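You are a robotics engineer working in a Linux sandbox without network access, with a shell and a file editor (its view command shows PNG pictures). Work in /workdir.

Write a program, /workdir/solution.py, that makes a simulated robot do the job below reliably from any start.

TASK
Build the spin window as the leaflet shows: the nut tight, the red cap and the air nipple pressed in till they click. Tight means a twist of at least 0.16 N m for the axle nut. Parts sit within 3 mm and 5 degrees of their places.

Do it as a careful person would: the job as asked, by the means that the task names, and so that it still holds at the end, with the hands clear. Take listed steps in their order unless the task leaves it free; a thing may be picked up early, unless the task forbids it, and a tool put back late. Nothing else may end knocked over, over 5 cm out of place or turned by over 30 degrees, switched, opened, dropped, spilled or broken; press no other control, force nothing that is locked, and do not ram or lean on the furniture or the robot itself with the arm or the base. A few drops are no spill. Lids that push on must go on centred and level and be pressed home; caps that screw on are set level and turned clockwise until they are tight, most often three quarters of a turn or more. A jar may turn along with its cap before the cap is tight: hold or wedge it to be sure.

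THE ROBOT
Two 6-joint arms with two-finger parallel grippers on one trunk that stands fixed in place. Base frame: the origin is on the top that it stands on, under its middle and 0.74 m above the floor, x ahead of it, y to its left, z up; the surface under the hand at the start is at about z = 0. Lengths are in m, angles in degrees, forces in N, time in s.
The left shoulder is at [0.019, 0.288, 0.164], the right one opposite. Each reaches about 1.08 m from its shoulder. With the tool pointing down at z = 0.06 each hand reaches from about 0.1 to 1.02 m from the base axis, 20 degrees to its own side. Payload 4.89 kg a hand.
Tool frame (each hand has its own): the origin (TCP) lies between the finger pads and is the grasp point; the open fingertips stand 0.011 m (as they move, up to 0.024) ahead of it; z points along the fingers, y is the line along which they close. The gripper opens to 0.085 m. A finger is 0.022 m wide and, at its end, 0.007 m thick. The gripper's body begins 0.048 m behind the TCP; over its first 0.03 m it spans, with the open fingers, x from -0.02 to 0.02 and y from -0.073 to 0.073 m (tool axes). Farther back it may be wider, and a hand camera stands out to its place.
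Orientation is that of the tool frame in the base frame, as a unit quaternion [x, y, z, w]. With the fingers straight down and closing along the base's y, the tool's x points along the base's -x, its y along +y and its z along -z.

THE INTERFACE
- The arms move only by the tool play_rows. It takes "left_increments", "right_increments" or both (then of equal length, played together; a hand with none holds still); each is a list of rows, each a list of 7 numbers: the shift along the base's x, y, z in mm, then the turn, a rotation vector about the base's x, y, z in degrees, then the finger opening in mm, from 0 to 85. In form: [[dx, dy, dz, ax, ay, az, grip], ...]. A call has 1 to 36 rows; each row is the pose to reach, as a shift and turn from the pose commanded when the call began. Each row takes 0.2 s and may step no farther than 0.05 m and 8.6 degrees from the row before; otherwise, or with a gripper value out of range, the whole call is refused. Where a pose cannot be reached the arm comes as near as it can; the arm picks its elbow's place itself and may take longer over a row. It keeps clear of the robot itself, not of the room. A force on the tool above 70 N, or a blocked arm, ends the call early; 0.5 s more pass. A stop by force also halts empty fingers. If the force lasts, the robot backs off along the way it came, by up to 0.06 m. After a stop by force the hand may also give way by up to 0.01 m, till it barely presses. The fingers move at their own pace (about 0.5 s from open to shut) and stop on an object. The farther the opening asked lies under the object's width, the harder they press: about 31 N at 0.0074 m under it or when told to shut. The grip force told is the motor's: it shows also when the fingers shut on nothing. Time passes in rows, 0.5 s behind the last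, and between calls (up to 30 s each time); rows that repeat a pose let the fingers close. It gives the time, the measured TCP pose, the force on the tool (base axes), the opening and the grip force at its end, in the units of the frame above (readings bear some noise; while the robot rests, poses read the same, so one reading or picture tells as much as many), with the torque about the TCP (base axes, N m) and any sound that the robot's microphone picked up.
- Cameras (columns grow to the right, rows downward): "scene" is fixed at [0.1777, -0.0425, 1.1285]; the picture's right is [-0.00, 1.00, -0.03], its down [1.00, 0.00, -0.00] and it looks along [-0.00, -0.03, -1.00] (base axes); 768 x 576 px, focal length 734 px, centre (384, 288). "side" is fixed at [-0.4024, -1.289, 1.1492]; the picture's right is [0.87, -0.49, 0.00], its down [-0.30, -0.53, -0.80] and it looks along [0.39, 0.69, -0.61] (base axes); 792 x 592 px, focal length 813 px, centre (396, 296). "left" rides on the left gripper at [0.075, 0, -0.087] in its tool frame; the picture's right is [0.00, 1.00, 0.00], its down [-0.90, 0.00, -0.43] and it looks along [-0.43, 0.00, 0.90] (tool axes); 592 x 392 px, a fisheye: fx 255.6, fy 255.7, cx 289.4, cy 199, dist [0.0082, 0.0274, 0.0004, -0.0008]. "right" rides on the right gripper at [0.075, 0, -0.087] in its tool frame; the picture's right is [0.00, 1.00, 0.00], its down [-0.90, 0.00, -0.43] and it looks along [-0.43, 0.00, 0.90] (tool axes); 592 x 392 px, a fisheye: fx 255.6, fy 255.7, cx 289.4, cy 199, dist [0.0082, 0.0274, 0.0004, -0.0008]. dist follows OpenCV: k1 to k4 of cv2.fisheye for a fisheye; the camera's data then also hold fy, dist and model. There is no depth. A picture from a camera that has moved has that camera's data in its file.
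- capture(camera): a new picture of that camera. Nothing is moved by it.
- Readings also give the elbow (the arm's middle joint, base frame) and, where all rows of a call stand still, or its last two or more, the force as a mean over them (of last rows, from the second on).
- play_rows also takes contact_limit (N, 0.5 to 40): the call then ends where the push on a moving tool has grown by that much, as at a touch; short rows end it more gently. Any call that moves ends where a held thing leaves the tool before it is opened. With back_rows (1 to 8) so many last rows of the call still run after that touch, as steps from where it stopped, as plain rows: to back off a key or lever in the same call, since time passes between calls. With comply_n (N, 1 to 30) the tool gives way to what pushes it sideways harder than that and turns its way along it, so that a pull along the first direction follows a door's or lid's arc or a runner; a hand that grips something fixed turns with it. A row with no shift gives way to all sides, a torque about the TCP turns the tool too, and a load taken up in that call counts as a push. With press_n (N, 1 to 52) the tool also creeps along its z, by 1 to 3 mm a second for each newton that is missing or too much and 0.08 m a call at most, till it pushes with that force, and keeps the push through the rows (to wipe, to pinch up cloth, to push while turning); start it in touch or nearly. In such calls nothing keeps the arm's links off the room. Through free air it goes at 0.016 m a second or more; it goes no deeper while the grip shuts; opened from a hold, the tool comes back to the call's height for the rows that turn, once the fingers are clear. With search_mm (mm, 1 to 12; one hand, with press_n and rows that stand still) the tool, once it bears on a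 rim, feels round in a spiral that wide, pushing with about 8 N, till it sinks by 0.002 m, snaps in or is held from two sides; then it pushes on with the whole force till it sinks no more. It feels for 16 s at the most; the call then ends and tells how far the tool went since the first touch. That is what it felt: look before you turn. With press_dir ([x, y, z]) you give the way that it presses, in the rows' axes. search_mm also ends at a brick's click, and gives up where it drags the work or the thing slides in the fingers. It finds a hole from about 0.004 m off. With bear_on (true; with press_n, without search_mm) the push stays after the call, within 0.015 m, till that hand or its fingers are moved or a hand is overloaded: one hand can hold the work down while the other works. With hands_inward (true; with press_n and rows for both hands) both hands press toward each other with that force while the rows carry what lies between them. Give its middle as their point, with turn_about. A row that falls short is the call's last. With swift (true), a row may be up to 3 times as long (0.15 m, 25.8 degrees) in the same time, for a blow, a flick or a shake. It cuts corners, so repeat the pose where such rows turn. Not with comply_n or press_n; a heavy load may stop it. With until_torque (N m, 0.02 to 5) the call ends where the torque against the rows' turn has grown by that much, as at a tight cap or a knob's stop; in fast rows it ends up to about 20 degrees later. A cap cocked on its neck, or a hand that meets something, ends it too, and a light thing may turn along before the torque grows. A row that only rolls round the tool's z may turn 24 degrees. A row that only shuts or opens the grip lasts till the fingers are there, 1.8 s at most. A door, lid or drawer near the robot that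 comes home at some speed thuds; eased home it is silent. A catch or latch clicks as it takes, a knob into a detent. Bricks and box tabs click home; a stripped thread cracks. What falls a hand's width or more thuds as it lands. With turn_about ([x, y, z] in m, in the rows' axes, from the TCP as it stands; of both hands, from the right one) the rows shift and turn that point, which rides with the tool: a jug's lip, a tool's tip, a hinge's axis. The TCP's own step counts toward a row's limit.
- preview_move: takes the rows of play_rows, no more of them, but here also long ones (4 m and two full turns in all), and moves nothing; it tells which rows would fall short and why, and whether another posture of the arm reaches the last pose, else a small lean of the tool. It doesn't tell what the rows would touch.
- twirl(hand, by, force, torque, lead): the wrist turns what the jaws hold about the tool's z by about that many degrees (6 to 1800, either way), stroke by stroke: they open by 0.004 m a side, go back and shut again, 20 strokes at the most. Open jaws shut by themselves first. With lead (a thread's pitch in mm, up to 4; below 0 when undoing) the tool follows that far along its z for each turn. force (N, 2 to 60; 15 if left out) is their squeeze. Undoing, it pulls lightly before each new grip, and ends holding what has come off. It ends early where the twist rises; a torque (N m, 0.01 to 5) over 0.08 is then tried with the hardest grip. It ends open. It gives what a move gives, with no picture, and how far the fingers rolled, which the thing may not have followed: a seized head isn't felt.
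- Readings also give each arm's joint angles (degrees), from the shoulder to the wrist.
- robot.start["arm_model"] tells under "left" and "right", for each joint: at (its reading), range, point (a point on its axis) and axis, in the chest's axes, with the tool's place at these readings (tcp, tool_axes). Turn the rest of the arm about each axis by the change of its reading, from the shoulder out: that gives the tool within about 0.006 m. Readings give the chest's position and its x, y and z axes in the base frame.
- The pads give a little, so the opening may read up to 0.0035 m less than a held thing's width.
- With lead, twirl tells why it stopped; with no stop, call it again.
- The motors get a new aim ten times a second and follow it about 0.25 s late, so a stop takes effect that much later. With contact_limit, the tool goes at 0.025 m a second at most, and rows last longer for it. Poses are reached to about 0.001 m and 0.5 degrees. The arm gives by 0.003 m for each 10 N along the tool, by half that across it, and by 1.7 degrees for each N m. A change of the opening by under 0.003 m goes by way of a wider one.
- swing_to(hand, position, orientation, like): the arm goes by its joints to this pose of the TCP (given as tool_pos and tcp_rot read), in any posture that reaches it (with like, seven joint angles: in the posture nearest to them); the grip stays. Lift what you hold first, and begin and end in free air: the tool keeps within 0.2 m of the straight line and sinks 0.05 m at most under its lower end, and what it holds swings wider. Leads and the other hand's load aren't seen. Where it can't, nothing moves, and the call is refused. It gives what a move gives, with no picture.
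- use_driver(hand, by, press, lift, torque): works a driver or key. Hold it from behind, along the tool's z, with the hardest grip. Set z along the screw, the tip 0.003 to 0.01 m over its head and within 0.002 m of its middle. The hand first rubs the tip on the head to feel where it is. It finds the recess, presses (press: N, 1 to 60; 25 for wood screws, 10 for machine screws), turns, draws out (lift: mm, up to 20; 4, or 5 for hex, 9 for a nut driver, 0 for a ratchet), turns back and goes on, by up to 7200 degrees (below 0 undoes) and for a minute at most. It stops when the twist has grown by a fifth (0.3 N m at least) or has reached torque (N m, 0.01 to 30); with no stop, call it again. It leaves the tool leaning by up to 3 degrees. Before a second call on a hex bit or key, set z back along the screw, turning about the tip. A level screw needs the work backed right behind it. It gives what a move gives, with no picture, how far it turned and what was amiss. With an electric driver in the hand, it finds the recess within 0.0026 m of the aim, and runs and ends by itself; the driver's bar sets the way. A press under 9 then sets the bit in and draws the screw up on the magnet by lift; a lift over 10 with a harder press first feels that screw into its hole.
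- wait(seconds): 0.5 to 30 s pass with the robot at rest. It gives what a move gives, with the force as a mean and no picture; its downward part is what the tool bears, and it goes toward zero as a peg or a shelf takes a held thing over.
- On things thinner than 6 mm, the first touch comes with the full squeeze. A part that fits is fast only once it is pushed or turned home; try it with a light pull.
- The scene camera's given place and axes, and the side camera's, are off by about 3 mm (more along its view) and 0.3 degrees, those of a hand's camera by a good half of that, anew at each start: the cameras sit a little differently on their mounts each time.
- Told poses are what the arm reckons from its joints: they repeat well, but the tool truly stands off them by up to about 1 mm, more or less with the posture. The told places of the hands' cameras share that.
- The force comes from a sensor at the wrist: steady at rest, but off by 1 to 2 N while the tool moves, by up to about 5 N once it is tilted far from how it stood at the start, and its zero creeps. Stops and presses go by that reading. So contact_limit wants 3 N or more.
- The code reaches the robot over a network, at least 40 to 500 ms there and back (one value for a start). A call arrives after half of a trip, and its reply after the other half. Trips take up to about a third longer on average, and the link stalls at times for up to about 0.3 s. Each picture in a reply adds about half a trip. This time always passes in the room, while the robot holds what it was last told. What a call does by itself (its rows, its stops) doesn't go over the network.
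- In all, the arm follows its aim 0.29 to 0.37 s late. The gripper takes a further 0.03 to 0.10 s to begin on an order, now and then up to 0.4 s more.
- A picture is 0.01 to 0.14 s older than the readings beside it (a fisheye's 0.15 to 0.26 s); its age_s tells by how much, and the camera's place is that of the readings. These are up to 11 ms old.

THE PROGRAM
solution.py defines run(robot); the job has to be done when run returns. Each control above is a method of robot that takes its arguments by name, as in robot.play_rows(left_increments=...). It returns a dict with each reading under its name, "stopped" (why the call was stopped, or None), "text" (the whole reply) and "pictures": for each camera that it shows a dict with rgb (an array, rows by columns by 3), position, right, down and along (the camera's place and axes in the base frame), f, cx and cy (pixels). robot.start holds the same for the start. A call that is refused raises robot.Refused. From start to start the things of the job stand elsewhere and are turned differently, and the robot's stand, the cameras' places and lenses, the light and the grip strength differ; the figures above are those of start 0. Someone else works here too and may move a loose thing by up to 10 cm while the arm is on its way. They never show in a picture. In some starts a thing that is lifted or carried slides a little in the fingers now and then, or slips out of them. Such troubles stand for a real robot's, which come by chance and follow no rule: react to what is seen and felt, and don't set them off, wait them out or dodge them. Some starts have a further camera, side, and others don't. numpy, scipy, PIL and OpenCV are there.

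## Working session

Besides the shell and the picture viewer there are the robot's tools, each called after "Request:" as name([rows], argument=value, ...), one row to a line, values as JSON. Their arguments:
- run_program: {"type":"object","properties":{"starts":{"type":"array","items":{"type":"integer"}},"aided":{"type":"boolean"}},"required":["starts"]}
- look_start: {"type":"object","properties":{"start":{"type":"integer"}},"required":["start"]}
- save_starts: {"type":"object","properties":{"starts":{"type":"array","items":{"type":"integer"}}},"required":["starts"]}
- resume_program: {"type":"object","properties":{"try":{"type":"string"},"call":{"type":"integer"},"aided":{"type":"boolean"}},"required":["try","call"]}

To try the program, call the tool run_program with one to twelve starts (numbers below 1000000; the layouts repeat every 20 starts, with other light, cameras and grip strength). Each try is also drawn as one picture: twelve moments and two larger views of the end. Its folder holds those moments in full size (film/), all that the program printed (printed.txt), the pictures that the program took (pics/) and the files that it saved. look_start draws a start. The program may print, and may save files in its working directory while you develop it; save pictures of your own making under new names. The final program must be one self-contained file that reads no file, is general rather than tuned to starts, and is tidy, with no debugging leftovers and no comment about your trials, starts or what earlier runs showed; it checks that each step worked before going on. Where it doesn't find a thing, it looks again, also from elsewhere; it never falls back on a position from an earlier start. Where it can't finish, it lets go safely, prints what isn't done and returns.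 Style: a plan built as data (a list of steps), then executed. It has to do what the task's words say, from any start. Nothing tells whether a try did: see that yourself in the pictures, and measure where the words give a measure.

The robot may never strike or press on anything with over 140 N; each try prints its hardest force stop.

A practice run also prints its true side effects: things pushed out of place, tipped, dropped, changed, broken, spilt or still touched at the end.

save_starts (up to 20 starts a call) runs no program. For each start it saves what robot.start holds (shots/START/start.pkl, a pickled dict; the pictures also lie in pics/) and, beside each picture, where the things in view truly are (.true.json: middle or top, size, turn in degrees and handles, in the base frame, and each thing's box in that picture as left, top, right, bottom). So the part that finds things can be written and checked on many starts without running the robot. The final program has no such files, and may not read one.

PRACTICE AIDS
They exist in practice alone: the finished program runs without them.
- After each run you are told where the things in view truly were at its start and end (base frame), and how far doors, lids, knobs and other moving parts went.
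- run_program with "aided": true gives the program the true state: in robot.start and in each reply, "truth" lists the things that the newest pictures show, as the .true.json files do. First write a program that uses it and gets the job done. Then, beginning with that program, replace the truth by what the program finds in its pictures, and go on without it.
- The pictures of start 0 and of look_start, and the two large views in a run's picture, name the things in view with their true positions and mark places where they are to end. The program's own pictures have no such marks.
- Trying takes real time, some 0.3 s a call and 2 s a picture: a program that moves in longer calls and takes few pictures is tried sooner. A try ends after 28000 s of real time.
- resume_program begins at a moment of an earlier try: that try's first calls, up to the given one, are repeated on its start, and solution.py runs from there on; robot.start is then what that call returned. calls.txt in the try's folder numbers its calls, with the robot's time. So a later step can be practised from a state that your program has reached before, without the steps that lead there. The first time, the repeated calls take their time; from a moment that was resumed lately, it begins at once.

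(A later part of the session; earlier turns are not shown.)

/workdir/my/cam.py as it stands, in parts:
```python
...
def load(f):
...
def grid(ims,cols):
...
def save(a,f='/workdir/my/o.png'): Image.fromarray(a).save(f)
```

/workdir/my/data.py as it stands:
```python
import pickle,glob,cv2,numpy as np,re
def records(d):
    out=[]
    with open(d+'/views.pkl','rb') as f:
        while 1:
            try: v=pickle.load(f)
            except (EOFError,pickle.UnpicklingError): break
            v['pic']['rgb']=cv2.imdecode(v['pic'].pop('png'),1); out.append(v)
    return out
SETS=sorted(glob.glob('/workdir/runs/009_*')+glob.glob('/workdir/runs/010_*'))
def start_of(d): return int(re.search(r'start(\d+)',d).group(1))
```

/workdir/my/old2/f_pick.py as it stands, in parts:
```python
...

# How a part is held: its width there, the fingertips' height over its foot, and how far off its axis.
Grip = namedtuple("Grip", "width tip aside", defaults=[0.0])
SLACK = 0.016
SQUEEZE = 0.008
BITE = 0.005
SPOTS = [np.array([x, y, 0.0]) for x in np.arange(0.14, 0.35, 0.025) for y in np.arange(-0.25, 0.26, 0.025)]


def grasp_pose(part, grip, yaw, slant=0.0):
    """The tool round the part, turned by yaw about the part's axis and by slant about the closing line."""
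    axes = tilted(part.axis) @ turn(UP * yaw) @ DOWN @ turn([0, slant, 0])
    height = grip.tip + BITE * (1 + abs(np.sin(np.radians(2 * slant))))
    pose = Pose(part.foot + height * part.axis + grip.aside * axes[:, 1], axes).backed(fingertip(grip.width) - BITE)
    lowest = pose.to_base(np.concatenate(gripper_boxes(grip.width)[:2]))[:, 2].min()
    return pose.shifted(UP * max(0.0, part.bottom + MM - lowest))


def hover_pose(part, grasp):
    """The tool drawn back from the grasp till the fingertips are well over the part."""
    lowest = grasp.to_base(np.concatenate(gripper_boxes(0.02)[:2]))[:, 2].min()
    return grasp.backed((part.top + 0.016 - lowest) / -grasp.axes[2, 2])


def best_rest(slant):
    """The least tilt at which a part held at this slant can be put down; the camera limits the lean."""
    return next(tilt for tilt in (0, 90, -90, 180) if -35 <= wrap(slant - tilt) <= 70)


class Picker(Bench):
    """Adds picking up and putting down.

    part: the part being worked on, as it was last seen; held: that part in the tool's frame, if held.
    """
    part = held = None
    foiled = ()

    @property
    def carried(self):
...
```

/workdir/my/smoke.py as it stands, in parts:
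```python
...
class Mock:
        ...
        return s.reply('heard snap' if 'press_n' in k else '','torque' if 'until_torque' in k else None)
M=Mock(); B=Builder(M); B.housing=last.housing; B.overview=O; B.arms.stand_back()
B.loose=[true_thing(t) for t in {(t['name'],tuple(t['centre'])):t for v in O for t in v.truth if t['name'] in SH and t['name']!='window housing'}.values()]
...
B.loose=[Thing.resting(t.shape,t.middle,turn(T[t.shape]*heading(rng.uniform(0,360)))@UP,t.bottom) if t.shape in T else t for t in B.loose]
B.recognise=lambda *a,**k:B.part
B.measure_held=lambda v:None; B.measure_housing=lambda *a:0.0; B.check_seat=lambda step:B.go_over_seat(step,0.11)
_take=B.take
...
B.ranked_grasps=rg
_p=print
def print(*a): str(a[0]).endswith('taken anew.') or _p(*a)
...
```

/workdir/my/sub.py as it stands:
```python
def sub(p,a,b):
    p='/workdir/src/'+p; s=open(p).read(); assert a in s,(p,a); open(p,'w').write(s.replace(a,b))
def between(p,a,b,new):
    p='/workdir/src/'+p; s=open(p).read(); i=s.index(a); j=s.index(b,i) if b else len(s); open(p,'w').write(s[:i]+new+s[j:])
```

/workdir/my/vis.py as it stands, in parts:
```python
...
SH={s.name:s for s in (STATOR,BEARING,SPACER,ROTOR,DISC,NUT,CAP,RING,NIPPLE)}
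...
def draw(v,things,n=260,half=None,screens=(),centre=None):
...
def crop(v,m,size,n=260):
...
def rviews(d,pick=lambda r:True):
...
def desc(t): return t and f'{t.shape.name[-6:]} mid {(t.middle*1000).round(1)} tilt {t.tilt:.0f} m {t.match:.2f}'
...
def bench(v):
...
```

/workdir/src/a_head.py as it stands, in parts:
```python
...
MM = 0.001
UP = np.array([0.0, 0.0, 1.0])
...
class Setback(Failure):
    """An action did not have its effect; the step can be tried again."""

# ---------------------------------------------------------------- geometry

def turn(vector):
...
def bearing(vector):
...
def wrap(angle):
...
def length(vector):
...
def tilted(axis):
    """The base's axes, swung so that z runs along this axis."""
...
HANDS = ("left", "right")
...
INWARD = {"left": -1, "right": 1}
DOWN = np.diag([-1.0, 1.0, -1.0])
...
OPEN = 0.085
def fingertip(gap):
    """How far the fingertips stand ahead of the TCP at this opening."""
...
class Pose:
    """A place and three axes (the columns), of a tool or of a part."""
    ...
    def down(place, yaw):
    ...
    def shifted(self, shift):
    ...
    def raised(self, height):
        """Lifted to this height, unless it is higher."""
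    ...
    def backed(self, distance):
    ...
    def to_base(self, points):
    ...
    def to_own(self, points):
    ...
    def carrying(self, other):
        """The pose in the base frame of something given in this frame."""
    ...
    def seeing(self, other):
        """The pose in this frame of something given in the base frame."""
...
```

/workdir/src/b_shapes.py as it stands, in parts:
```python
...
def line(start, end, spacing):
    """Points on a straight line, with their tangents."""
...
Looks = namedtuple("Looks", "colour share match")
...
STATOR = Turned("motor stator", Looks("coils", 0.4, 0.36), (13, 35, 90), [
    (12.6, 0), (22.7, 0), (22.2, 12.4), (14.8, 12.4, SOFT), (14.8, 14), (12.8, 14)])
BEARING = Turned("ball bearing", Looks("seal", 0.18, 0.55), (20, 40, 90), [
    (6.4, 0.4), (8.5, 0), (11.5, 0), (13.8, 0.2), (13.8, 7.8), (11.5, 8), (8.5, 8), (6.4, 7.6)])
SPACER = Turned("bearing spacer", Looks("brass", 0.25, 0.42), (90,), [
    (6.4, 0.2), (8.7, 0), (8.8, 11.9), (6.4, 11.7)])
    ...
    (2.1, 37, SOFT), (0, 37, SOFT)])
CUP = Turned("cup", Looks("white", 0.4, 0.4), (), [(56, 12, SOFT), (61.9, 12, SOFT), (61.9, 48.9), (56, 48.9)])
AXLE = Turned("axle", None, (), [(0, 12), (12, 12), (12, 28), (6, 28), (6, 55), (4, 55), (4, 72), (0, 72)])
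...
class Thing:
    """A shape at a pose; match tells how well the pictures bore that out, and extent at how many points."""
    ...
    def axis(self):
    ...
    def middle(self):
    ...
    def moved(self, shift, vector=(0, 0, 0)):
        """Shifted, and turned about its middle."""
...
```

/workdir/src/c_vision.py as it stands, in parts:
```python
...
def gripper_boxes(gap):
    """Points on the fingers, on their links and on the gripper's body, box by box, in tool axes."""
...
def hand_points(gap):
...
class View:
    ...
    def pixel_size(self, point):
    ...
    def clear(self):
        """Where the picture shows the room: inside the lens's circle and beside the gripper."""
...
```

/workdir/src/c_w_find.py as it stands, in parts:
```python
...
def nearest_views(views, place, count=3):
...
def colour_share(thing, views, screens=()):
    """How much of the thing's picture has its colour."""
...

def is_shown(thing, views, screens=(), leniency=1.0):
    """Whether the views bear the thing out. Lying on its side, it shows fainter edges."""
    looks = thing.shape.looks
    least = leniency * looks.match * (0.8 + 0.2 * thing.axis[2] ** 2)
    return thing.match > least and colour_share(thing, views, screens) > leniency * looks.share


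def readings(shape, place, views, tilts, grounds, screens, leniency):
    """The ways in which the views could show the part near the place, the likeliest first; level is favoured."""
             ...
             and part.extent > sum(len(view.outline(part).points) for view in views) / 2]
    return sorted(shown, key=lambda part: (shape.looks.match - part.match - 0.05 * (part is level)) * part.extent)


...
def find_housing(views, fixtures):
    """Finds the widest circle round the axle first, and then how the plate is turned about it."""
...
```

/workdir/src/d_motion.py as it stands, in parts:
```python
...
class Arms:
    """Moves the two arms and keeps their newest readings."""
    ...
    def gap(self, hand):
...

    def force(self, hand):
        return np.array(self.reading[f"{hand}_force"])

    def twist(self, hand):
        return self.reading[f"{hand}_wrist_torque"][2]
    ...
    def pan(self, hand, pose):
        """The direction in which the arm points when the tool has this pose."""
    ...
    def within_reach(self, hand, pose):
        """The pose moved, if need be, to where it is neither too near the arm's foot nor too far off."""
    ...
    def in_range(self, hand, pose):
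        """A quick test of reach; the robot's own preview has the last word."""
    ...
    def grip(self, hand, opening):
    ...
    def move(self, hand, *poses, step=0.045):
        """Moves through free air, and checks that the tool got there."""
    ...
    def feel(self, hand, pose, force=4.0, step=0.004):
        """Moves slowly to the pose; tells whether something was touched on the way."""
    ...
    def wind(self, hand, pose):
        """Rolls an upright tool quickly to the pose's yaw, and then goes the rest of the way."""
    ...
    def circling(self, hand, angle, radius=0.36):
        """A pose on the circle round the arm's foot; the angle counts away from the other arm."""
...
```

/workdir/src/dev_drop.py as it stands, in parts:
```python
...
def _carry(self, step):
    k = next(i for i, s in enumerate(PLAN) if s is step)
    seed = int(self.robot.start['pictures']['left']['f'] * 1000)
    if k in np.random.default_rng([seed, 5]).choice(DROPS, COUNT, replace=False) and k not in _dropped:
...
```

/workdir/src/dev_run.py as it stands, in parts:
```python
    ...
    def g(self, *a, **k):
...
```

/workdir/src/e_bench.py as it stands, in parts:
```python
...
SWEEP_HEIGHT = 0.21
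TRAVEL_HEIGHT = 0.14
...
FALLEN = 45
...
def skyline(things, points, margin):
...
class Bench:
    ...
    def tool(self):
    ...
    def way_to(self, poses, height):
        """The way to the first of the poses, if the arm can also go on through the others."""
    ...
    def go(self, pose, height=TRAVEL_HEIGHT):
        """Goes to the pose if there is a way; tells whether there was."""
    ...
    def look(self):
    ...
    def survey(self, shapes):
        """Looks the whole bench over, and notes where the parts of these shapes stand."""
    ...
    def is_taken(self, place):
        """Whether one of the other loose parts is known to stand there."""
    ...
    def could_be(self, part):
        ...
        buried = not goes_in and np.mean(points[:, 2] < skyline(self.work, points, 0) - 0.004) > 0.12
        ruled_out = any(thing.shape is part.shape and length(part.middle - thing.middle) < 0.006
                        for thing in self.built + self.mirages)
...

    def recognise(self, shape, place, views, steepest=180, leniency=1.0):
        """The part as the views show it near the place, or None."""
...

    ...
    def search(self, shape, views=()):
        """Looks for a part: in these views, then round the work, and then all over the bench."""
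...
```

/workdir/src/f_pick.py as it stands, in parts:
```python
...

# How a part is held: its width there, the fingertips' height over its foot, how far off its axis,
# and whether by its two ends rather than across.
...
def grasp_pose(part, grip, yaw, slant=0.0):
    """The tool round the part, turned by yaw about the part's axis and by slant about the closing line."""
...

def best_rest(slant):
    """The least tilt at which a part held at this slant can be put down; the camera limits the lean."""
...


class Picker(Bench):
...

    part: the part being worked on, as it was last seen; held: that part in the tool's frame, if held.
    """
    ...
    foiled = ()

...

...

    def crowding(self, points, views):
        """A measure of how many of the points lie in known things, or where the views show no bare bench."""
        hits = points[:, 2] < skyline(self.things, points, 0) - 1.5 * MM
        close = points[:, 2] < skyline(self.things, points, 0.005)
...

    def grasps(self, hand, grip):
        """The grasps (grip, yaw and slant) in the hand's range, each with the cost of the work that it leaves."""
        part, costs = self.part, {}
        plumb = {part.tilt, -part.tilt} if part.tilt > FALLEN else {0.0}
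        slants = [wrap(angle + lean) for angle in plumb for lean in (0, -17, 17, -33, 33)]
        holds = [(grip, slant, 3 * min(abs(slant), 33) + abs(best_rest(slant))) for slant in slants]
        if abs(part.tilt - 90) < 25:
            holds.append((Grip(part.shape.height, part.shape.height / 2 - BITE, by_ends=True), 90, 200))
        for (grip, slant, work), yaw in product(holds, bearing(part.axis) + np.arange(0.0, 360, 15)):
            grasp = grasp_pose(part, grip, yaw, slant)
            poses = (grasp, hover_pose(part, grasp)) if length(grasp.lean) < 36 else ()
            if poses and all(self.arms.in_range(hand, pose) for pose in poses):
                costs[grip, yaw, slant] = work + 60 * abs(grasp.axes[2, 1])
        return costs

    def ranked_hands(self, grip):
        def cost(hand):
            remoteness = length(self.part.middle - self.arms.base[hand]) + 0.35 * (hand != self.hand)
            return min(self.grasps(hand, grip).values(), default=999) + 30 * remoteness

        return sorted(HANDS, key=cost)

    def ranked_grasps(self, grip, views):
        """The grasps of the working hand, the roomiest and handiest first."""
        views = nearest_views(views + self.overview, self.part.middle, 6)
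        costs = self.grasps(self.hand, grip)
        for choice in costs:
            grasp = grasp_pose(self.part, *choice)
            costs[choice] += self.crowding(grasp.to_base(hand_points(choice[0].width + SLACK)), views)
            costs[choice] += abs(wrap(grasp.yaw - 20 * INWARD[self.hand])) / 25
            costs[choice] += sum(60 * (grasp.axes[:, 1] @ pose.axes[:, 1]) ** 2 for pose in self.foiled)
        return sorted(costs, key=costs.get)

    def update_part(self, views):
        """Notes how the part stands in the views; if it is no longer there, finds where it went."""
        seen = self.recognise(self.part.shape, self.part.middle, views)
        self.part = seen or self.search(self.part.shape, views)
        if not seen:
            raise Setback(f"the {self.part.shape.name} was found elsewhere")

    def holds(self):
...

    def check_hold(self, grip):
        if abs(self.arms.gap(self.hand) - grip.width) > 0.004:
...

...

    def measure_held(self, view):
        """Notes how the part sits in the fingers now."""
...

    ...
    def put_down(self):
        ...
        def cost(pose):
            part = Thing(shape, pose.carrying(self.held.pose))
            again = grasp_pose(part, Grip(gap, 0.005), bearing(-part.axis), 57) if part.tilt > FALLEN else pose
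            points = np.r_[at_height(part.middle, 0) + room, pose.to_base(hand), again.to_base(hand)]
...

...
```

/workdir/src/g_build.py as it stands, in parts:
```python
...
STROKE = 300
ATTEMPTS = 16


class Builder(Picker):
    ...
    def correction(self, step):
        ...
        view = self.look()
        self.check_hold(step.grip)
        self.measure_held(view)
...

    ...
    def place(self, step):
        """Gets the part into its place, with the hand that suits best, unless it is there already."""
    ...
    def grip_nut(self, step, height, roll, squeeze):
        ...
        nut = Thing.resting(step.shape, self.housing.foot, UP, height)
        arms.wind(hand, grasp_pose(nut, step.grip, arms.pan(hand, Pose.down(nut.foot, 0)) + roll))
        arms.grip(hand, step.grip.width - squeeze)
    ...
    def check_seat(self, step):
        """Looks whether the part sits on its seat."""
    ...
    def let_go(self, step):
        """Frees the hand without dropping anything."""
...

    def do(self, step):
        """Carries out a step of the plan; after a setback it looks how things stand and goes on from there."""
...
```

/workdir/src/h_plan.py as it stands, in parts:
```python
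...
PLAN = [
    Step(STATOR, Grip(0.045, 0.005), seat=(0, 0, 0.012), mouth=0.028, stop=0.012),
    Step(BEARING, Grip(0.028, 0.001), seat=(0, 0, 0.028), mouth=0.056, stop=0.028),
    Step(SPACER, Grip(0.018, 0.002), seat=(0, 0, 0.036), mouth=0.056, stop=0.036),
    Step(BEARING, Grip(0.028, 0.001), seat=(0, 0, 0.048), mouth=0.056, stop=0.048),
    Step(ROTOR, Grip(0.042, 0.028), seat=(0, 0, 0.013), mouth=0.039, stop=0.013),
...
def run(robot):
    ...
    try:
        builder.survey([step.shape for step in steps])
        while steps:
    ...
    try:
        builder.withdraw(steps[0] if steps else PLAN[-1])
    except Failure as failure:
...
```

```bash
cd /workdir; cp -r src my/old3; cd my; cat > e1.py <<'E'
from sub import *
between('f_pick.py','# How a part is held','def best_rest','''# How a part is held: its width there, the fingertips' height over its foot, and how far off its axis.
Grip = namedtuple("Grip", "width tip aside", defaults=[0.0])
# The tool round a part, the part's width there, the opening on the way in, and whether the part keeps its pose.
Grasp = namedtuple("Grasp", "pose width opening exact")
SLACK = 0.016
SQUEEZE = 0.008
BITE = 0.005
SPOTS = [np.array([x, y, 0.0]) for x in np.arange(0.14, 0.35, 0.025) for y in np.arange(-0.25, 0.26, 0.025)]


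def lowest_tip(pose, gap):
    return pose.to_base(np.concatenate(gripper_boxes(gap)[:2]))[:, 2].min()


def off_ground(part, pose, gap):
    """The tool lifted, if need be, so that its fingertips clear what the part rests on."""
    return pose.shifted(UP * max(0.0, max(part.bottom, 0.0) + MM - lowest_tip(pose, gap)))


def exact_grasp(part, grip, yaw, slant=0.0):
    """The tool across the part, turned by yaw about the part's axis and by slant about the closing line."""
    axes = tilted(part.axis) @ turn(UP * yaw) @ DOWN @ turn([0, slant, 0])
    height = grip.tip + BITE * (1 + abs(np.sin(np.radians(2 * slant))))
    pose = Pose(part.foot + height * part.axis + grip.aside * axes[:, 1], axes).backed(fingertip(grip.width) - BITE)
    return Grasp(off_ground(part, pose, grip.width), grip.width, grip.width + SLACK, True)


def pinch(part, yaw, slant, along):
    """The tool round the part however that lies, and shifted along the pads: to fetch it out of a tight place."""
    axes = turn(UP * yaw) @ DOWN @ turn([0, slant, 0])
    across = (part.pose.to_base(part.shape.rims) - part.middle) @ axes[:, 1]
    width = min(np.ptp(across), OPEN)
    pose = Pose(part.middle + axes @ [along, across.max() - width / 2, BITE - fingertip(width)], axes)
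    return Grasp(off_ground(part, pose, width), width, width + SLACK / 2, False)


''')
between('f_pick.py','    part: the part being worked on','    def crowding','''    part: the part being worked on, as it was last seen; held: that part in the tool's frame, if held;
    grasp: how it was taken; foiled: the grasps at which the fingers did not get hold of it.
    """
    part = held = grasp = None
    foiled = ()

    @property
    def carried(self):
        return Thing(self.held.shape, self.tool.carrying(self.held.pose))

    @property
    def lean(self):
        """How far the hand has to lean to stand the held part up, or to bring it a quarter turn nearer to that."""
        x, _, z = self.held.axis if self.grasp.exact else self.grasp.pose.axes[2]
        slant = np.degrees(np.arctan2(x, -z))
        return wrap(slant - best_rest(slant))

    def can_stand_up(self, lean):
        """Whether the held part gets upright with the hand leaning no more than this."""
        return self.grasp.exact and abs(self.lean) <= lean and (turn([0, self.lean, 0]) @ self.held.axis)[2] < -0.9

    def hover(self, grasp):
        """The tool drawn back from the grasp till the fingertips are well over the part and the work beside it."""
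        top = max(self.part.top, skyline(self.work, grasp.pose.place[None], 0.03)[0])
        return grasp.pose.backed((top + 0.016 - lowest_tip(grasp.pose, 0.02)) / -grasp.pose.axes[2, 2])

''')
sub('f_pick.py','skyline(self.things, points, 0) - 1.5 * MM','skyline(self.things, points, MM) - 1.5 * MM')
between('f_pick.py','    def grasps(self','    def update_part','''    def grasps(self, hand, grip):
        """The ways to grasp the part that are in the hand's range, with the work that each leaves, the least first."""
        part, turns = self.part, np.arange(0.0, 360, 15)
        plumb = {part.tilt, -part.tilt} if part.tilt > FALLEN else {0.0}
        slants = [wrap(angle + lean) for angle in plumb for lean in (0, -17, 17, -33, 33)]
        works = {}
        for angle, yaw in zip(np.radians(turns), bearing(part.axis) + turns):
            for slant in slants:
                askew = abs(np.sin(angle)) * length(part.axis[:2])
                aim = partial(exact_grasp, grip=grip, yaw=yaw, slant=slant)
                works[aim] = 3 * min(abs(slant), 33) + abs(best_rest(slant)) + 60 * askew
            for slant, along in product((0, -10, 10), (0, -4, 4, -7, 7, -9, 9)):
                askew = abs(np.sin(2 * angle)) * length(part.axis[:2])
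                aim = partial(pinch, yaw=yaw, slant=slant, along=along * MM)
                works[aim] = 220 + abs(slant) + along ** 2 + 3 * askew * part.shape.height / MM
        for aim in sorted(works, key=works.get):
            grasp = aim(part)
            if grasp.opening <= OPEN and length(grasp.pose.lean) < 36 and self.arms.in_range(hand, grasp.pose):
                yield aim, works[aim]

    def ranked_hands(self, grip):
        def cost(hand):
            remoteness = length(self.part.middle - self.arms.base[hand]) + 0.35 * (hand != self.hand)
            return next((work for _, work in self.grasps(hand, grip)), 999) + 30 * remoteness

        return sorted(HANDS, key=cost)

    def ranked_grasps(self, grip, views):
        """The ways for the working hand to grasp the part, the roomiest and handiest first."""
        views, costs = nearest_views(views + self.overview, self.part.middle, 6), {}
        for aim, work in self.grasps(self.hand, grip):
            if work > min(costs.values(), default=work) + 150:
                break
            pose, _, opening, _ = aim(self.part)
            costs[aim] = (work + self.crowding(pose.to_base(hand_points(opening)), views)
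                          + abs(wrap(pose.yaw - 20 * INWARD[self.hand])) / 25
                          + sum(60 * (pose.axes[:, 1] @ grasp.pose.axes[:, 1]) ** 2 for grasp in self.foiled))
        return sorted(costs, key=costs.get)

''')
between('f_pick.py','    def check_hold','    def measure_held','''    def check_hold(self):
        if not self.holds() or self.grasp.exact and abs(self.arms.gap(self.hand) - self.grasp.width) > 0.004:
            raise Setback(f"the {self.part.shape.name} is not in the fingers")

    def pick(self, grip, views):
        """Picks the part up, after a last look from just over it; tells whether the hand could get there."""
        for aim in self.ranked_grasps(grip, views):
            before, grasp = self.part, aim(self.part)
            way = self.way_to([self.hover(grasp), grasp.pose], TRAVEL_HEIGHT)
            if way:
                self.arms.grip(self.hand, grasp.width + SLACK)
                self.arms.move(self.hand, *way)
                views = [*views, self.look()]
                self.update_part(views)
                if length(self.part.axis - before.axis) > 0.3:
                    return len(views) < 7 and self.pick(grip, views)
                self.take(aim(self.part))
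                return True
        return False

    def reach_round(self, grasp):
        """Feels the fingers down round the part; if they land on something, once more with less room."""
        self.arms.move(self.hand, self.hover(grasp).backed(-0.008))
        for opening in (grasp.opening, grasp.width + 0.003):
            self.arms.grip(self.hand, opening)
            if not self.arms.feel(self.hand, grasp.pose) or length(self.tool.place - grasp.pose.place) < 2.5 * MM:
                return
            self.arms.move(self.hand, self.tool.backed(0.002))
        self.foiled = [*self.foiled, grasp]
        self.arms.move(self.hand, self.hover(grasp), step=0.012)
        raise Setback(f"the fingers met something beside the {self.part.shape.name}")

    def shut_on(self, part, grasp, squeeze=SQUEEZE):
        self.arms.grip(self.hand, (grasp.width - squeeze) * grasp.exact)
        self.held, self.grasp = Thing(part.shape, self.tool.seeing(part.pose)), grasp

    def take(self, grasp):
        self.reach_round(grasp)
        self.shut_on(self.part, grasp)
        if not self.holds():
            self.mirages.append(self.part)
        self.check_hold()
        way_out = self.part.axis if grasp.exact and self.part.tilt < FALLEN else UP
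        self.arms.move(self.hand, self.arms.within_reach(self.hand, self.tool.shifted(0.025 * way_out)), step=0.012)
        self.check_hold()

''')
sub('f_pick.py','again = grasp_pose(part, Grip(gap, 0.005), bearing(-part.axis), 57) if','again = exact_grasp(part, Grip(gap, 0.005), bearing(-part.axis), 57).pose if')
sub('g_build.py','self.check_hold(step.grip)','self.check_hold()')
between('g_build.py','        arms.wind(hand, grasp_pose','        self.check_hold()','''        grasp = exact_grasp(nut, step.grip, arms.pan(hand, Pose.down(nut.foot, 0)) + roll)
        arms.wind(hand, grasp.pose)
        self.shut_on(nut, grasp, squeeze)
''')
sub('d_motion.py','''    def force(self, hand):
        return np.array(self.reading[f"{hand}_force"])

''','')
E
python e1.py; grep -n "grasp_pose\|hover_pose\|by_ends\|\.force(" ../src/*.py smoke.py | cut -c1-150
```

```text
smoke.py:34:def take(grip,grasp): M.width=grip.width; print('  take',B.hand,desc(B.part)[:-7],'lean %.0f'%length(grasp.lean),'ends'*grip.by_ends); _ta
smoke.py:39:    if len(sys.argv)>3: print([(int(k[0].by_ends),round(k[2]),round(c[k]),round(B.crowding(grasp_pose(B.part,*k).to_base(hand_points(k[0].
```

```bash
cd /workdir; sed -n 1,165p src/f_pick.py | grep -n "def " ; grep -n "check_hold\|shut_on" src/*.py | cut -c1-120; ls my/old3
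```

```text
15:def lowest_tip(pose, gap):
19:def off_ground(part, pose, gap):
24:def exact_grasp(part, grip, yaw, slant=0.0):
32:def pinch(part, yaw, slant, along):
41:def best_rest(slant):
56:    def carried(self):
60:    def lean(self):
66:    def can_stand_up(self, lean):
70:    def hover(self, grasp):
75:    def crowding(self, points, views):
84:    def grasps(self, hand, grip):
104:    def ranked_hands(self, grip):
105:        def cost(hand):
111:    def ranked_grasps(self, grip, views):
123:    def update_part(self, views):
130:    def holds(self):
133:    def check_hold(self):
137:    def pick(self, grip, views):
153:    def reach_round(self, grasp):
165:    def shut_on(self, part, grasp, squeeze=SQUEEZE):
src/dev_drop.py:14:        log('PRINT DROPPED', desc(self.carried)); self.check_hold(step.grip)
src/f_pick.py:133:    def check_hold(self):
src/f_pick.py:165:    def shut_on(self, part, grasp, squeeze=SQUEEZE):
src/f_pick.py:171:        self.shut_on(self.part, grasp)
src/f_pick.py:174:        self.check_hold()
src/f_pick.py:177:        self.check_hold()
src/g_build.py:48:        self.check_hold()
src/g_build.py:74:        self.check_hold()
src/g_build.py:117:        self.shut_on(nut, grasp, squeeze)
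src/g_build.py:118:        self.check_hold()
a_head.py
b_shapes.py
c_vision.py
c_w_find.py
d_motion.py
dev_collect.py
dev_drop.py
dev_rec.py
dev_run.py
e_bench.py
f_pick.py
g_build.py
h_plan.py
```

```bash
cd /workdir/my; cat > e2.py <<'E'
from sub import *
sub('f_pick.py','''            self.mirages.append(self.part)
''','''            self.mirages.append(self.part)
            self.foiled.append(grasp)
''')
sub('f_pick.py','self.foiled = [*self.foiled, grasp]','self.foiled.append(grasp)')
sub('f_pick.py','''    part = held = grasp = None
    foiled = ()
''','''    part = held = grasp = foiled = None
''')
between('e_bench.py','        ruled_out = any','    def recognise','''        fitted_one = any(thing.shape is part.shape and length(part.middle - thing.middle) < 0.006 for thing in self.built)
        mirage = sum(length(part.middle - thing.middle) < 0.006 for thing in self.mirages) > 1
        return not (floats or buried or fitted_one or mirage or self.is_taken(part.middle))

''')
sub('f_pick.py','''        self.part = seen or self.search(self.part.shape, views)
''','''        if seen and seen.shape in REVERSIBLE and seen.axis @ self.part.axis < -0.8:
            seen = seen.moved(0, 180 * seen.pose.axes[:, 0])
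        self.part = seen or self.search(self.part.shape, views)
''')
sub('b_shapes.py','CUP = Turned','REVERSIBLE = (BEARING, SPACER)\nCUP = Turned')
sub('b_shapes.py','Looks("brass", 0.25, 0.42), (90,)','Looks("brass", 0.25, 0.42), (20, 42, 90)')
sub('dev_drop.py','self.check_hold(step.grip)','self.check_hold()')
sub('dev_drop.py',"seed = int(self.robot.start['pictures']['left']['f'] * 1000)","seed = int(self.robot.start['pictures']['left']['rgb'].sum())")
E
python e2.py; time python t19.py spacer
```

```text
21 27  0.7s
BAD 81 spacer mid [ 212.4 -103.8   21.5] tilt 35  hint 0 0 -> spacer mid [ 211.3 -105.8   19.3] tilt 78 m 0.59 0.7s
BAD 91 spacer mid [ 139.8 -250.3    8.6] tilt 89  hint 0 2 -> spacer mid [ 140.4 -250.8   10. ] tilt 17 m 0.52 0.5s
BAD 94 spacer mid [313.2  55.5  20.9] tilt 91  hint 0 3 -> none spacer mid [313.3  55.6  20.4] tilt 90 m 0.56 c 0.92 0.7s
BAD 96 spacer mid [ 143.  -152.     8.6] tilt 92  hint 0 1 -> spacer mid [ 142.4 -151.9   14. ] tilt 0 m 0.47 0.5s
BAD 97 spacer mid [282.9  24.1  20.9] tilt 89  hint 0 4 -> spacer mid [283.3  24.7  18.2] tilt 87 m 0.57 0.7s
BAD 97 spacer mid [282.4  24.4  21. ] tilt 93  hint 0 2 -> spacer mid [282.7  24.6  18.9] tilt 11 m 0.45 0.8s
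real	0m19.698s
user	0m33.464s
sys	0m1.175s
```

```bash
cd /workdir/my; cat > t22.py <<'E'
from vis import *
F=pickle.load(open('fallen.pkl','rb')); ims=[]
want=[('81',21.5,35),('91',8.6,89),('94',20.9,91),('96',8.6,92),('97',21.0,93)]
for s,n,c,tilt,p,a,ns,alln in F:
    T=Thing(SH[n],Pose(p,a))
    if n=='bearing spacer' and any(s[-2:]==w[0] and abs(T.middle[2]*1000-w[1])<0.06 and abs(T.tilt-w[2])<1 for w in want):
        V=rviews(s,lambda r:r['n'] in ns)
        ims+= [im for v in (V+V)[:3] for im in (crop(v,T.middle,0.02,200),draw(v,[T],200,half=0.02/v.pixel_size(T.middle)))]
save(grid(ims,6))
E
grep -n "def grid\|def save" -A3 cam.py | head -12; python t22.py
```

```text
28:def grid(ims,cols):
29-    h=max(i.shape[0] for i in ims); w=max(i.shape[1] for i in ims)
30-    rows=(len(ims)+cols-1)//cols; out=np.zeros((rows*h,cols*w,3),np.uint8)
31-    for k,i in enumerate(ims): out[k//cols*h:k//cols*h+i.shape[0],k%cols*w:k%cols*w+i.shape[1]]=i
--
33:def save(a,f='/workdir/my/o.png'): Image.fromarray(a).save(f)
```

View /workdir/my/o.png

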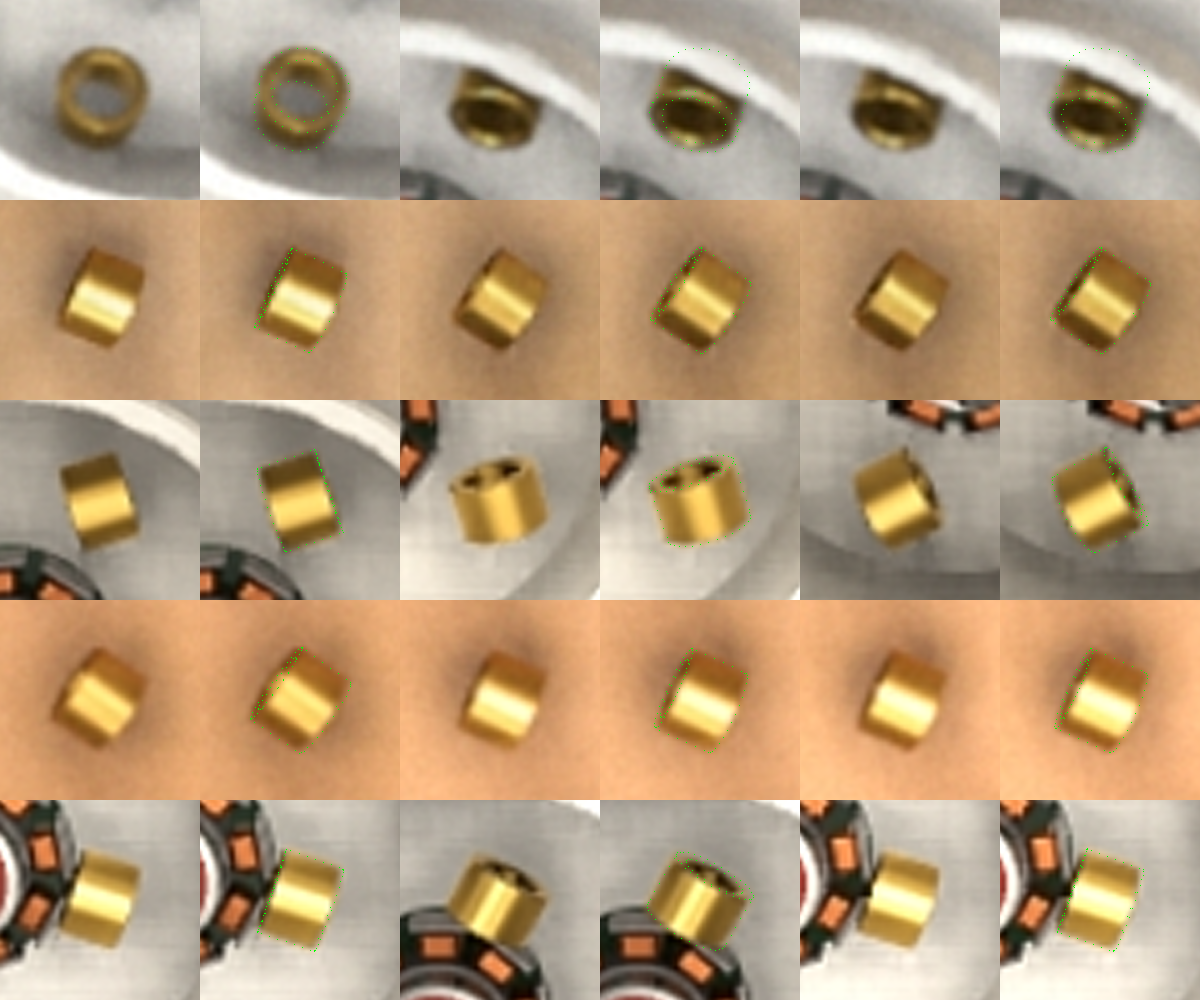

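```bash
cd /workdir/my; cat > e3.py <<'E'
from sub import *
between('c_w_find.py','def is_shown','def readings','''def least_match(thing):
    """The match from which a thing counts as seen; lying on its side, it shows fainter edges."""
    return thing.shape.looks.match * (0.8 + 0.2 * thing.axis[2] ** 2)


def is_shown(thing, views, screens=(), leniency=1.0):
    """Whether the views bear the thing out, by its edges and by its colour."""
    return (thing.match > leniency * least_match(thing)
            and colour_share(thing, views, screens) > leniency * thing.shape.looks.share)


''')
sub('c_w_find.py','(shape.looks.match - part.match','(least_match(part) - part.match')
sub('b_shapes.py','Looks("brass", 0.25, 0.42), (20, 42, 90)','Looks("brass", 0.25, 0.48), (40, 90)')
E
sed -i "s/V=rviews(s,lambda r:r\['n'\] in ns)/V=rviews(s,lambda r:r['n'] in alln[-3:])/" t19.py
python t19.py | cut -c1-150; python e3.py; python t19.py | cut -c1-150
```

```text
88 99  0.9s
BAD 68 ub cap mid [226.6  10.8  61.3] tilt 149  hint 0 2 -> none ub cap mid [225.4  26.8  62.4] tilt 101 m 0.54 c 0.19 1.0s
BAD 68 nipple mid [255.8  13.   60.6] tilt 67  hint 0 5 -> nipple mid [254.3  11.9  64.9] tilt 73 m 0.32 1.8s
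BAD 72 le nut mid [249.2  80.7  50.4] tilt 5  hint 15 9 -> le nut mid [249.1  80.9  50.9] tilt 6 m 0.61 1.2s
BAD 83 earing mid [292.6  56.7  15.2] tilt 15  hint 0 1 -> earing mid [292.4  55.3  18. ] tilt 0 m 0.86 1.0s
BAD 89 stator mid [283.9  28.6  19. ] tilt 4  hint 0 1 -> none stator mid [283.7  28.4  18.5] tilt 5 m 0.64 c 0.70 1.6s
BAD 89 earing mid [283.7  28.1  31.9] tilt 1  hint 2 4 -> none earing mid [283.7  28.1  31.8] tilt 2 m 0.72 c 0.39 1.3s
BAD 94 stator mid [288.9  25.2  18.7] tilt 5  hint 0 1 -> none stator mid [288.8  25.1  18. ] tilt 5 m 0.70 c 0.65 1.1s
BAD 94 spacer mid [313.2  55.5  20.9] tilt 91  hint 0 3 -> none spacer mid [315.2  56.9  17.2] tilt 30 m 0.56 c 0.82 0.7s
BAD 94 earing mid [289.2  25.3  31.8] tilt 1  hint 1 3 -> none earing mid [289.3  25.4  32.7] tilt 4 m 0.71 c 0.37 1.0s
BAD 96 spacer mid [280.7  91.7  20.9] tilt 90  hint 1 1 -> spacer mid [281.7  92.7  19.4] tilt 11 m 0.54 0.8s
BAD 96 spacer mid [ 143.  -152.     8.6] tilt 92  hint 0 1 -> spacer mid [ 142.9 -152.1    6. ] tilt 0 m 0.47 0.6s
90 99  0.8s
BAD 68 ub cap mid [226.6  10.8  61.3] tilt 149  hint 0 2 -> none ub cap mid [225.4  26.8  62.4] tilt 101 m 0.54 c 0.19 1.0s
BAD 68 nipple mid [255.8  13.   60.6] tilt 67  hint 0 5 -> nipple mid [254.3  11.9  64.9] tilt 73 m 0.32 1.8s
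BAD 72 le nut mid [249.2  80.7  50.4] tilt 5  hint 15 9 -> le nut mid [249.1  80.9  50.9] tilt 6 m 0.61 1.2s
BAD 83 earing mid [292.6  56.7  15.2] tilt 15  hint 0 1 -> earing mid [292.4  55.3  18. ] tilt 0 m 0.86 1.0s
BAD 89 stator mid [283.9  28.6  19. ] tilt 4  hint 0 1 -> none stator mid [283.7  28.4  18.5] tilt 5 m 0.64 c 0.70 1.5s
BAD 89 earing mid [283.7  28.1  31.9] tilt 1  hint 2 4 -> none earing mid [283.7  28.1  31.8] tilt 2 m 0.72 c 0.39 1.2s
BAD 94 stator mid [288.9  25.2  18.7] tilt 5  hint 0 1 -> none stator mid [288.8  25.1  18. ] tilt 5 m 0.70 c 0.65 1.1s
BAD 94 spacer mid [313.2  55.5  20.9] tilt 91  hint 0 3 -> none spacer mid [315.   56.9  17.9] tilt 29 m 0.57 c 0.82 0.5s
BAD 94 earing mid [289.2  25.3  31.8] tilt 1  hint 1 3 -> none earing mid [289.3  25.4  32.7] tilt 4 m 0.71 c 0.37 1.0s
```

```bash
cd /workdir/my; cat > e4.py <<'E'
from sub import *
sub('f_pick.py','''        seen = self.recognise(self.part.shape, self.part.middle, views)
''','''        if self.housing.skyline(self.part.middle[None], 0.01)[0]:
            self.housing = find_housing(views, self.fixtures) or self.housing
        seen = self.recognise(self.part.shape, self.part.middle, views)
''')
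between('g_build.py','    def do(self, step)','','''    def attempt(self, step):
        self.let_go(step)
        self.place(step)
        if step.fasten:
            step.fasten(self, step)
        self.check_seat(step)

    def do(self, step):
        """Carries out a step of the plan; after a setback it looks how things stand and goes on from there."""
        self.seat, self.mirages, self.foiled, self.arms.sounds = step.seat, [], [], []
        self.part = next((part for part in self.loose if part.shape is step.shape), None)
        self.part = self.part or persist(partial(self.search, step.shape), 3)
        self.loose = [part for part in self.loose if part is not self.part]
        persist(partial(self.attempt, step), 16)
        self.fixtures.append(step.fixture)

    def withdraw(self, step):
        """Lets go of what the hand may still hold, and lifts it clear."""
        self.let_go(step)
        self.arms.move(self.hand, self.arms.within_reach(self.hand, self.tool.raised(TRAVEL_HEIGHT)))
        self.arms.grip(self.hand, OPEN)
        self.go(self.arms.circling(self.hand, 0), SWEEP_HEIGHT)
''')
sub('g_build.py','ATTEMPTS = 16\n','')
sub('a_head.py','''# ---------------------------------------------------------------- geometry''','''def persist(action, attempts):
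    """Does the action, and begins it anew after a setback, so many times at the most."""
    for _ in range(attempts - 1):
        try:
            return action()
        except Setback as setback:
            print(f"Trying again, as {setback}.")
    return action()


# ---------------------------------------------------------------- geometry''')
sub('h_plan.py','builder.withdraw(steps[0] if steps else PLAN[-1])','persist(partial(builder.withdraw, steps[0] if steps else PLAN[-1]), 3)')
sub('h_plan.py','builder.survey([step.shape for step in steps])','persist(partial(builder.survey, [step.shape for step in steps]), 2)')
E
python e4.py
python - <<'E'
s=open('/workdir/my/smoke.py').read()
i=s.index('def take(grip,grasp)'); j=s.index('_p=print')
s=s[:i]+'''def take(grasp): M.width=grasp.width; print('  take',B.hand,desc(B.part)[:-7],'lean %.0f'%length(grasp.pose.lean),'pinch'*(not grasp.exact)); _take(grasp)
B.take=take
'''+s[j:]
s=s.replace("B.recognise=","find_housing=lambda *a:None\nB.recognise=")
open('/workdir/my/smoke.py','w').write(s)
i=s.index('M=Mock()')
open('/workdir/my/t23.py','w').write(s[:i]+'''
F=pickle.load(open('fallen.pkl','rb'))
for s,n,c,tilt,p,a,ns,alln in F:
    T=Thing(SH[n],Pose(p,a)); V=rviews(s,lambda r:r['n'] in alln[-3:]); H=V[0].housing; o=H.pose.to_own(T.middle)
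    if not H.skyline(T.middle[None],0.02)[0] or T.shape is STATOR: continue
    B=bench(V[0]); B.arms=Arms(Mock()); B.overview=[]; B.part=T; B.foiled=[]; st=next(x for x in PLAN if x.shape is T.shape)
    t0=time.time(); aim=B.ranked_grasps(st.grip,V)[0]; g=aim(T); P=g.pose.to_base(hand_points(g.opening))
    print(s[-2:],n[-6:],'r %.0f z %.0f tilt %.0f'%(length(o[:2])*1000,o[2]*1000,T.tilt),aim.func.__name__,{k:round(v,3) for k,v in aim.keywords.items() if k in('slant','along')},'crowd %.0f'%B.crowding(P,V),'hits',(P[:,2]<skyline(B.things,P,MM)-1.5*MM).sum(),'%.1fs'%(time.time()-t0))
''')
E
python smoke.py | tail -22; python t23.py
```

```text
  take left earing mid [299.  64.  18.] tilt 0 lean 0 
  take left spacer mid [369.   68.   22.9] tilt 90 lean 33 
Trying again, as the bearing spacer has to be stood up and taken anew.
  take left spacer mid [140. 100.   2.] tilt 0 lean 0 
  take left earing mid [296. 127.  18.] tilt 0 lean 0 
  take left rotor mid [214.  198.   24.2] tilt 102 lean 33 
Trying again, as the rotor has to be stood up and taken anew.
  take left rotor mid [140.  100.   23.4] tilt 0 lean 0 
  take left s disc mid [ 246. -446.   16.] tilt 0 lean 0 
  take right le nut mid [ 438. -312.   24.] tilt 180 lean 33 
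Trying again, as the axle nut has to be stood up and taken anew.
  take right le nut mid [140.  125.   10.2] tilt 90 lean 33 
Trying again, as the axle nut has to be stood up and taken anew.
  take right le nut mid [140.  125.   11.8] tilt 0 lean 0 
  take right ub cap mid [ 148. -247.    9.] tilt 180 lean 33 
Trying again, as the hub cap has to be stood up and taken anew.
  take right ub cap mid [140.  125.   13.9] tilt 90 lean 33 
Trying again, as the hub cap has to be stood up and taken anew.
  take right ub cap mid [140. 125.   5.] tilt 0 lean 0 
  take right d ring mid [ 395.  -437.    36.9] tilt 15 lean 15 
  take right nipple mid [445.  -19.    7.5] tilt 90 lean 33 
ok rows 2057 cpu 41
60 nipple r 131 z 7 tilt 90 pinch {'slant': -10, 'along': 0.007} crowd 8 hits 0 3.2s
62 s disc r 3 z 34 tilt 1 exact_grasp {'slant': 0.0} crowd 62 hits 0 0.9s
62 s disc r 1 z 34 tilt 2 exact_grasp {'slant': 33.0} crowd 808 hits 60 0.9s
62 nipple r 127 z 21 tilt 1 exact_grasp {'slant': 0.0} crowd 28 hits 0 0.7s
65 s disc r 5 z 71 tilt 14 exact_grasp {'slant': 0.0} crowd 12 hits 0 0.9s
65 nipple r 105 z 19 tilt 91 pinch {'slant': 0, 'along': -0.007} crowd 46 hits 0 3.0s
68 ub cap r 2 z 81 tilt 179 exact_grasp {'slant': np.float64(148.311)} crowd 7 hits 0 3.8s
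68 s disc r 4 z 75 tilt 30 exact_grasp {'slant': 0.0} crowd 11 hits 0 0.8s
68 d ring r 1 z 62 tilt 9 exact_grasp {'slant': 0.0} crowd 11 hits 0 0.9s
68 ub cap r 42 z 61 tilt 149 exact_grasp {'slant': np.float64(149.452)} crowd 303 hits 11 3.4s
68 nipple r 48 z 61 tilt 67 exact_grasp {'slant': np.float64(67.007)} crowd 342 hits 15 3.0s
70 le nut r 85 z 28 tilt 2 exact_grasp {'slant': 0.0} crowd 9 hits 0 0.7s
70 nipple r 102 z 33 tilt 1 exact_grasp {'slant': 0.0} crowd 89 hits 0 1.5s
72 le nut r 87 z 50 tilt 5 exact_grasp {'slant': 0.0} crowd 23 hits 0 0.7s
72 nipple r 131 z 21 tilt 0 exact_grasp {'slant': 0.0} crowd 26 hits 0 0.8s
81 spacer r 47 z 22 tilt 46 exact_grasp {'slant': np.float64(-12.987)} crowd 476 hits 12 2.9s
81 spacer r 44 z 22 tilt 39 exact_grasp {'slant': -17.0} crowd 409 hits 7 2.7s
81 spacer r 45 z 22 tilt 40 exact_grasp {'slant': -17.0} crowd 419 hits 8 2.7s
81 spacer r 36 z 21 tilt 35 exact_grasp {'slant': 0.0} crowd 313 hits 1 2.8s
81 spacer r 36 z 22 tilt 33 exact_grasp {'slant': 0.0} crowd 167 hits 0 2.8s
83 spacer r 39 z 18 tilt 1 exact_grasp {'slant': 0.0} crowd 446 hits 10 3.4s
84 spacer r 46 z 18 tilt 1 exact_grasp {'slant': -17.0} crowd 421 hits 9 3.0s
84 spacer r 38 z 18 tilt 2 pinch {'slant': -10, 'along': 0.004} crowd 163 hits 0 3.5s
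86 spacer r 37 z 18 tilt 1 exact_grasp {'slant': 0.0} crowd 382 hits 4 3.5s
87 spacer r 39 z 18 tilt 1 pinch {'slant': 0, 'along': 0.004} crowd 169 hits 0 3.4s
89 spacer r 45 z 18 tilt 1 exact_grasp {'slant': 0.0} crowd 481 hits 16 3.2s
89 spacer r 35 z 18 tilt 1 exact_grasp {'slant': 0.0} crowd 355 hits 4 3.4s
89 spacer r 33 z 18 tilt 1 exact_grasp {'slant': 33.0} crowd 159 hits 0 3.3s
89 earing r 13 z 32 tilt 1 exact_grasp {'slant': 0.0} crowd 81 hits 0 1.2s
91 spacer r 33 z 21 tilt 90 pinch {'slant': 0, 'along': 0.0} crowd 149 hits 0 3.2s
93 spacer r 44 z 18 tilt 2 exact_grasp {'slant': 0.0} crowd 506 hits 16 3.4s
94 spacer r 31 z 21 tilt 88 pinch {'slant': 0, 'along': 0.0} crowd 165 hits 0 3.2s
94 spacer r 51 z 21 tilt 91 pinch {'slant': 10, 'along': -0.004} crowd 162 hits 0 3.1s
94 earing r 13 z 32 tilt 1 exact_grasp {'slant': 0.0} crowd 82 hits 0 1.2s
95 spacer r 41 z 18 tilt 0 pinch {'slant': 10, 'along': -0.007} crowd 162 hits 0 3.2s
96 spacer r 36 z 21 tilt 90 pinch {'slant': 0, 'along': 0.004} crowd 160 hits 0 3.1s
97 spacer r 29 z 21 tilt 89 exact_grasp {'slant': np.float64(55.828)} crowd 363 hits 5 3.2s
97 spacer r 29 z 21 tilt 93 pinch {'slant': 0, 'along': -0.004} crowd 151 hits 0 3.2s
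```

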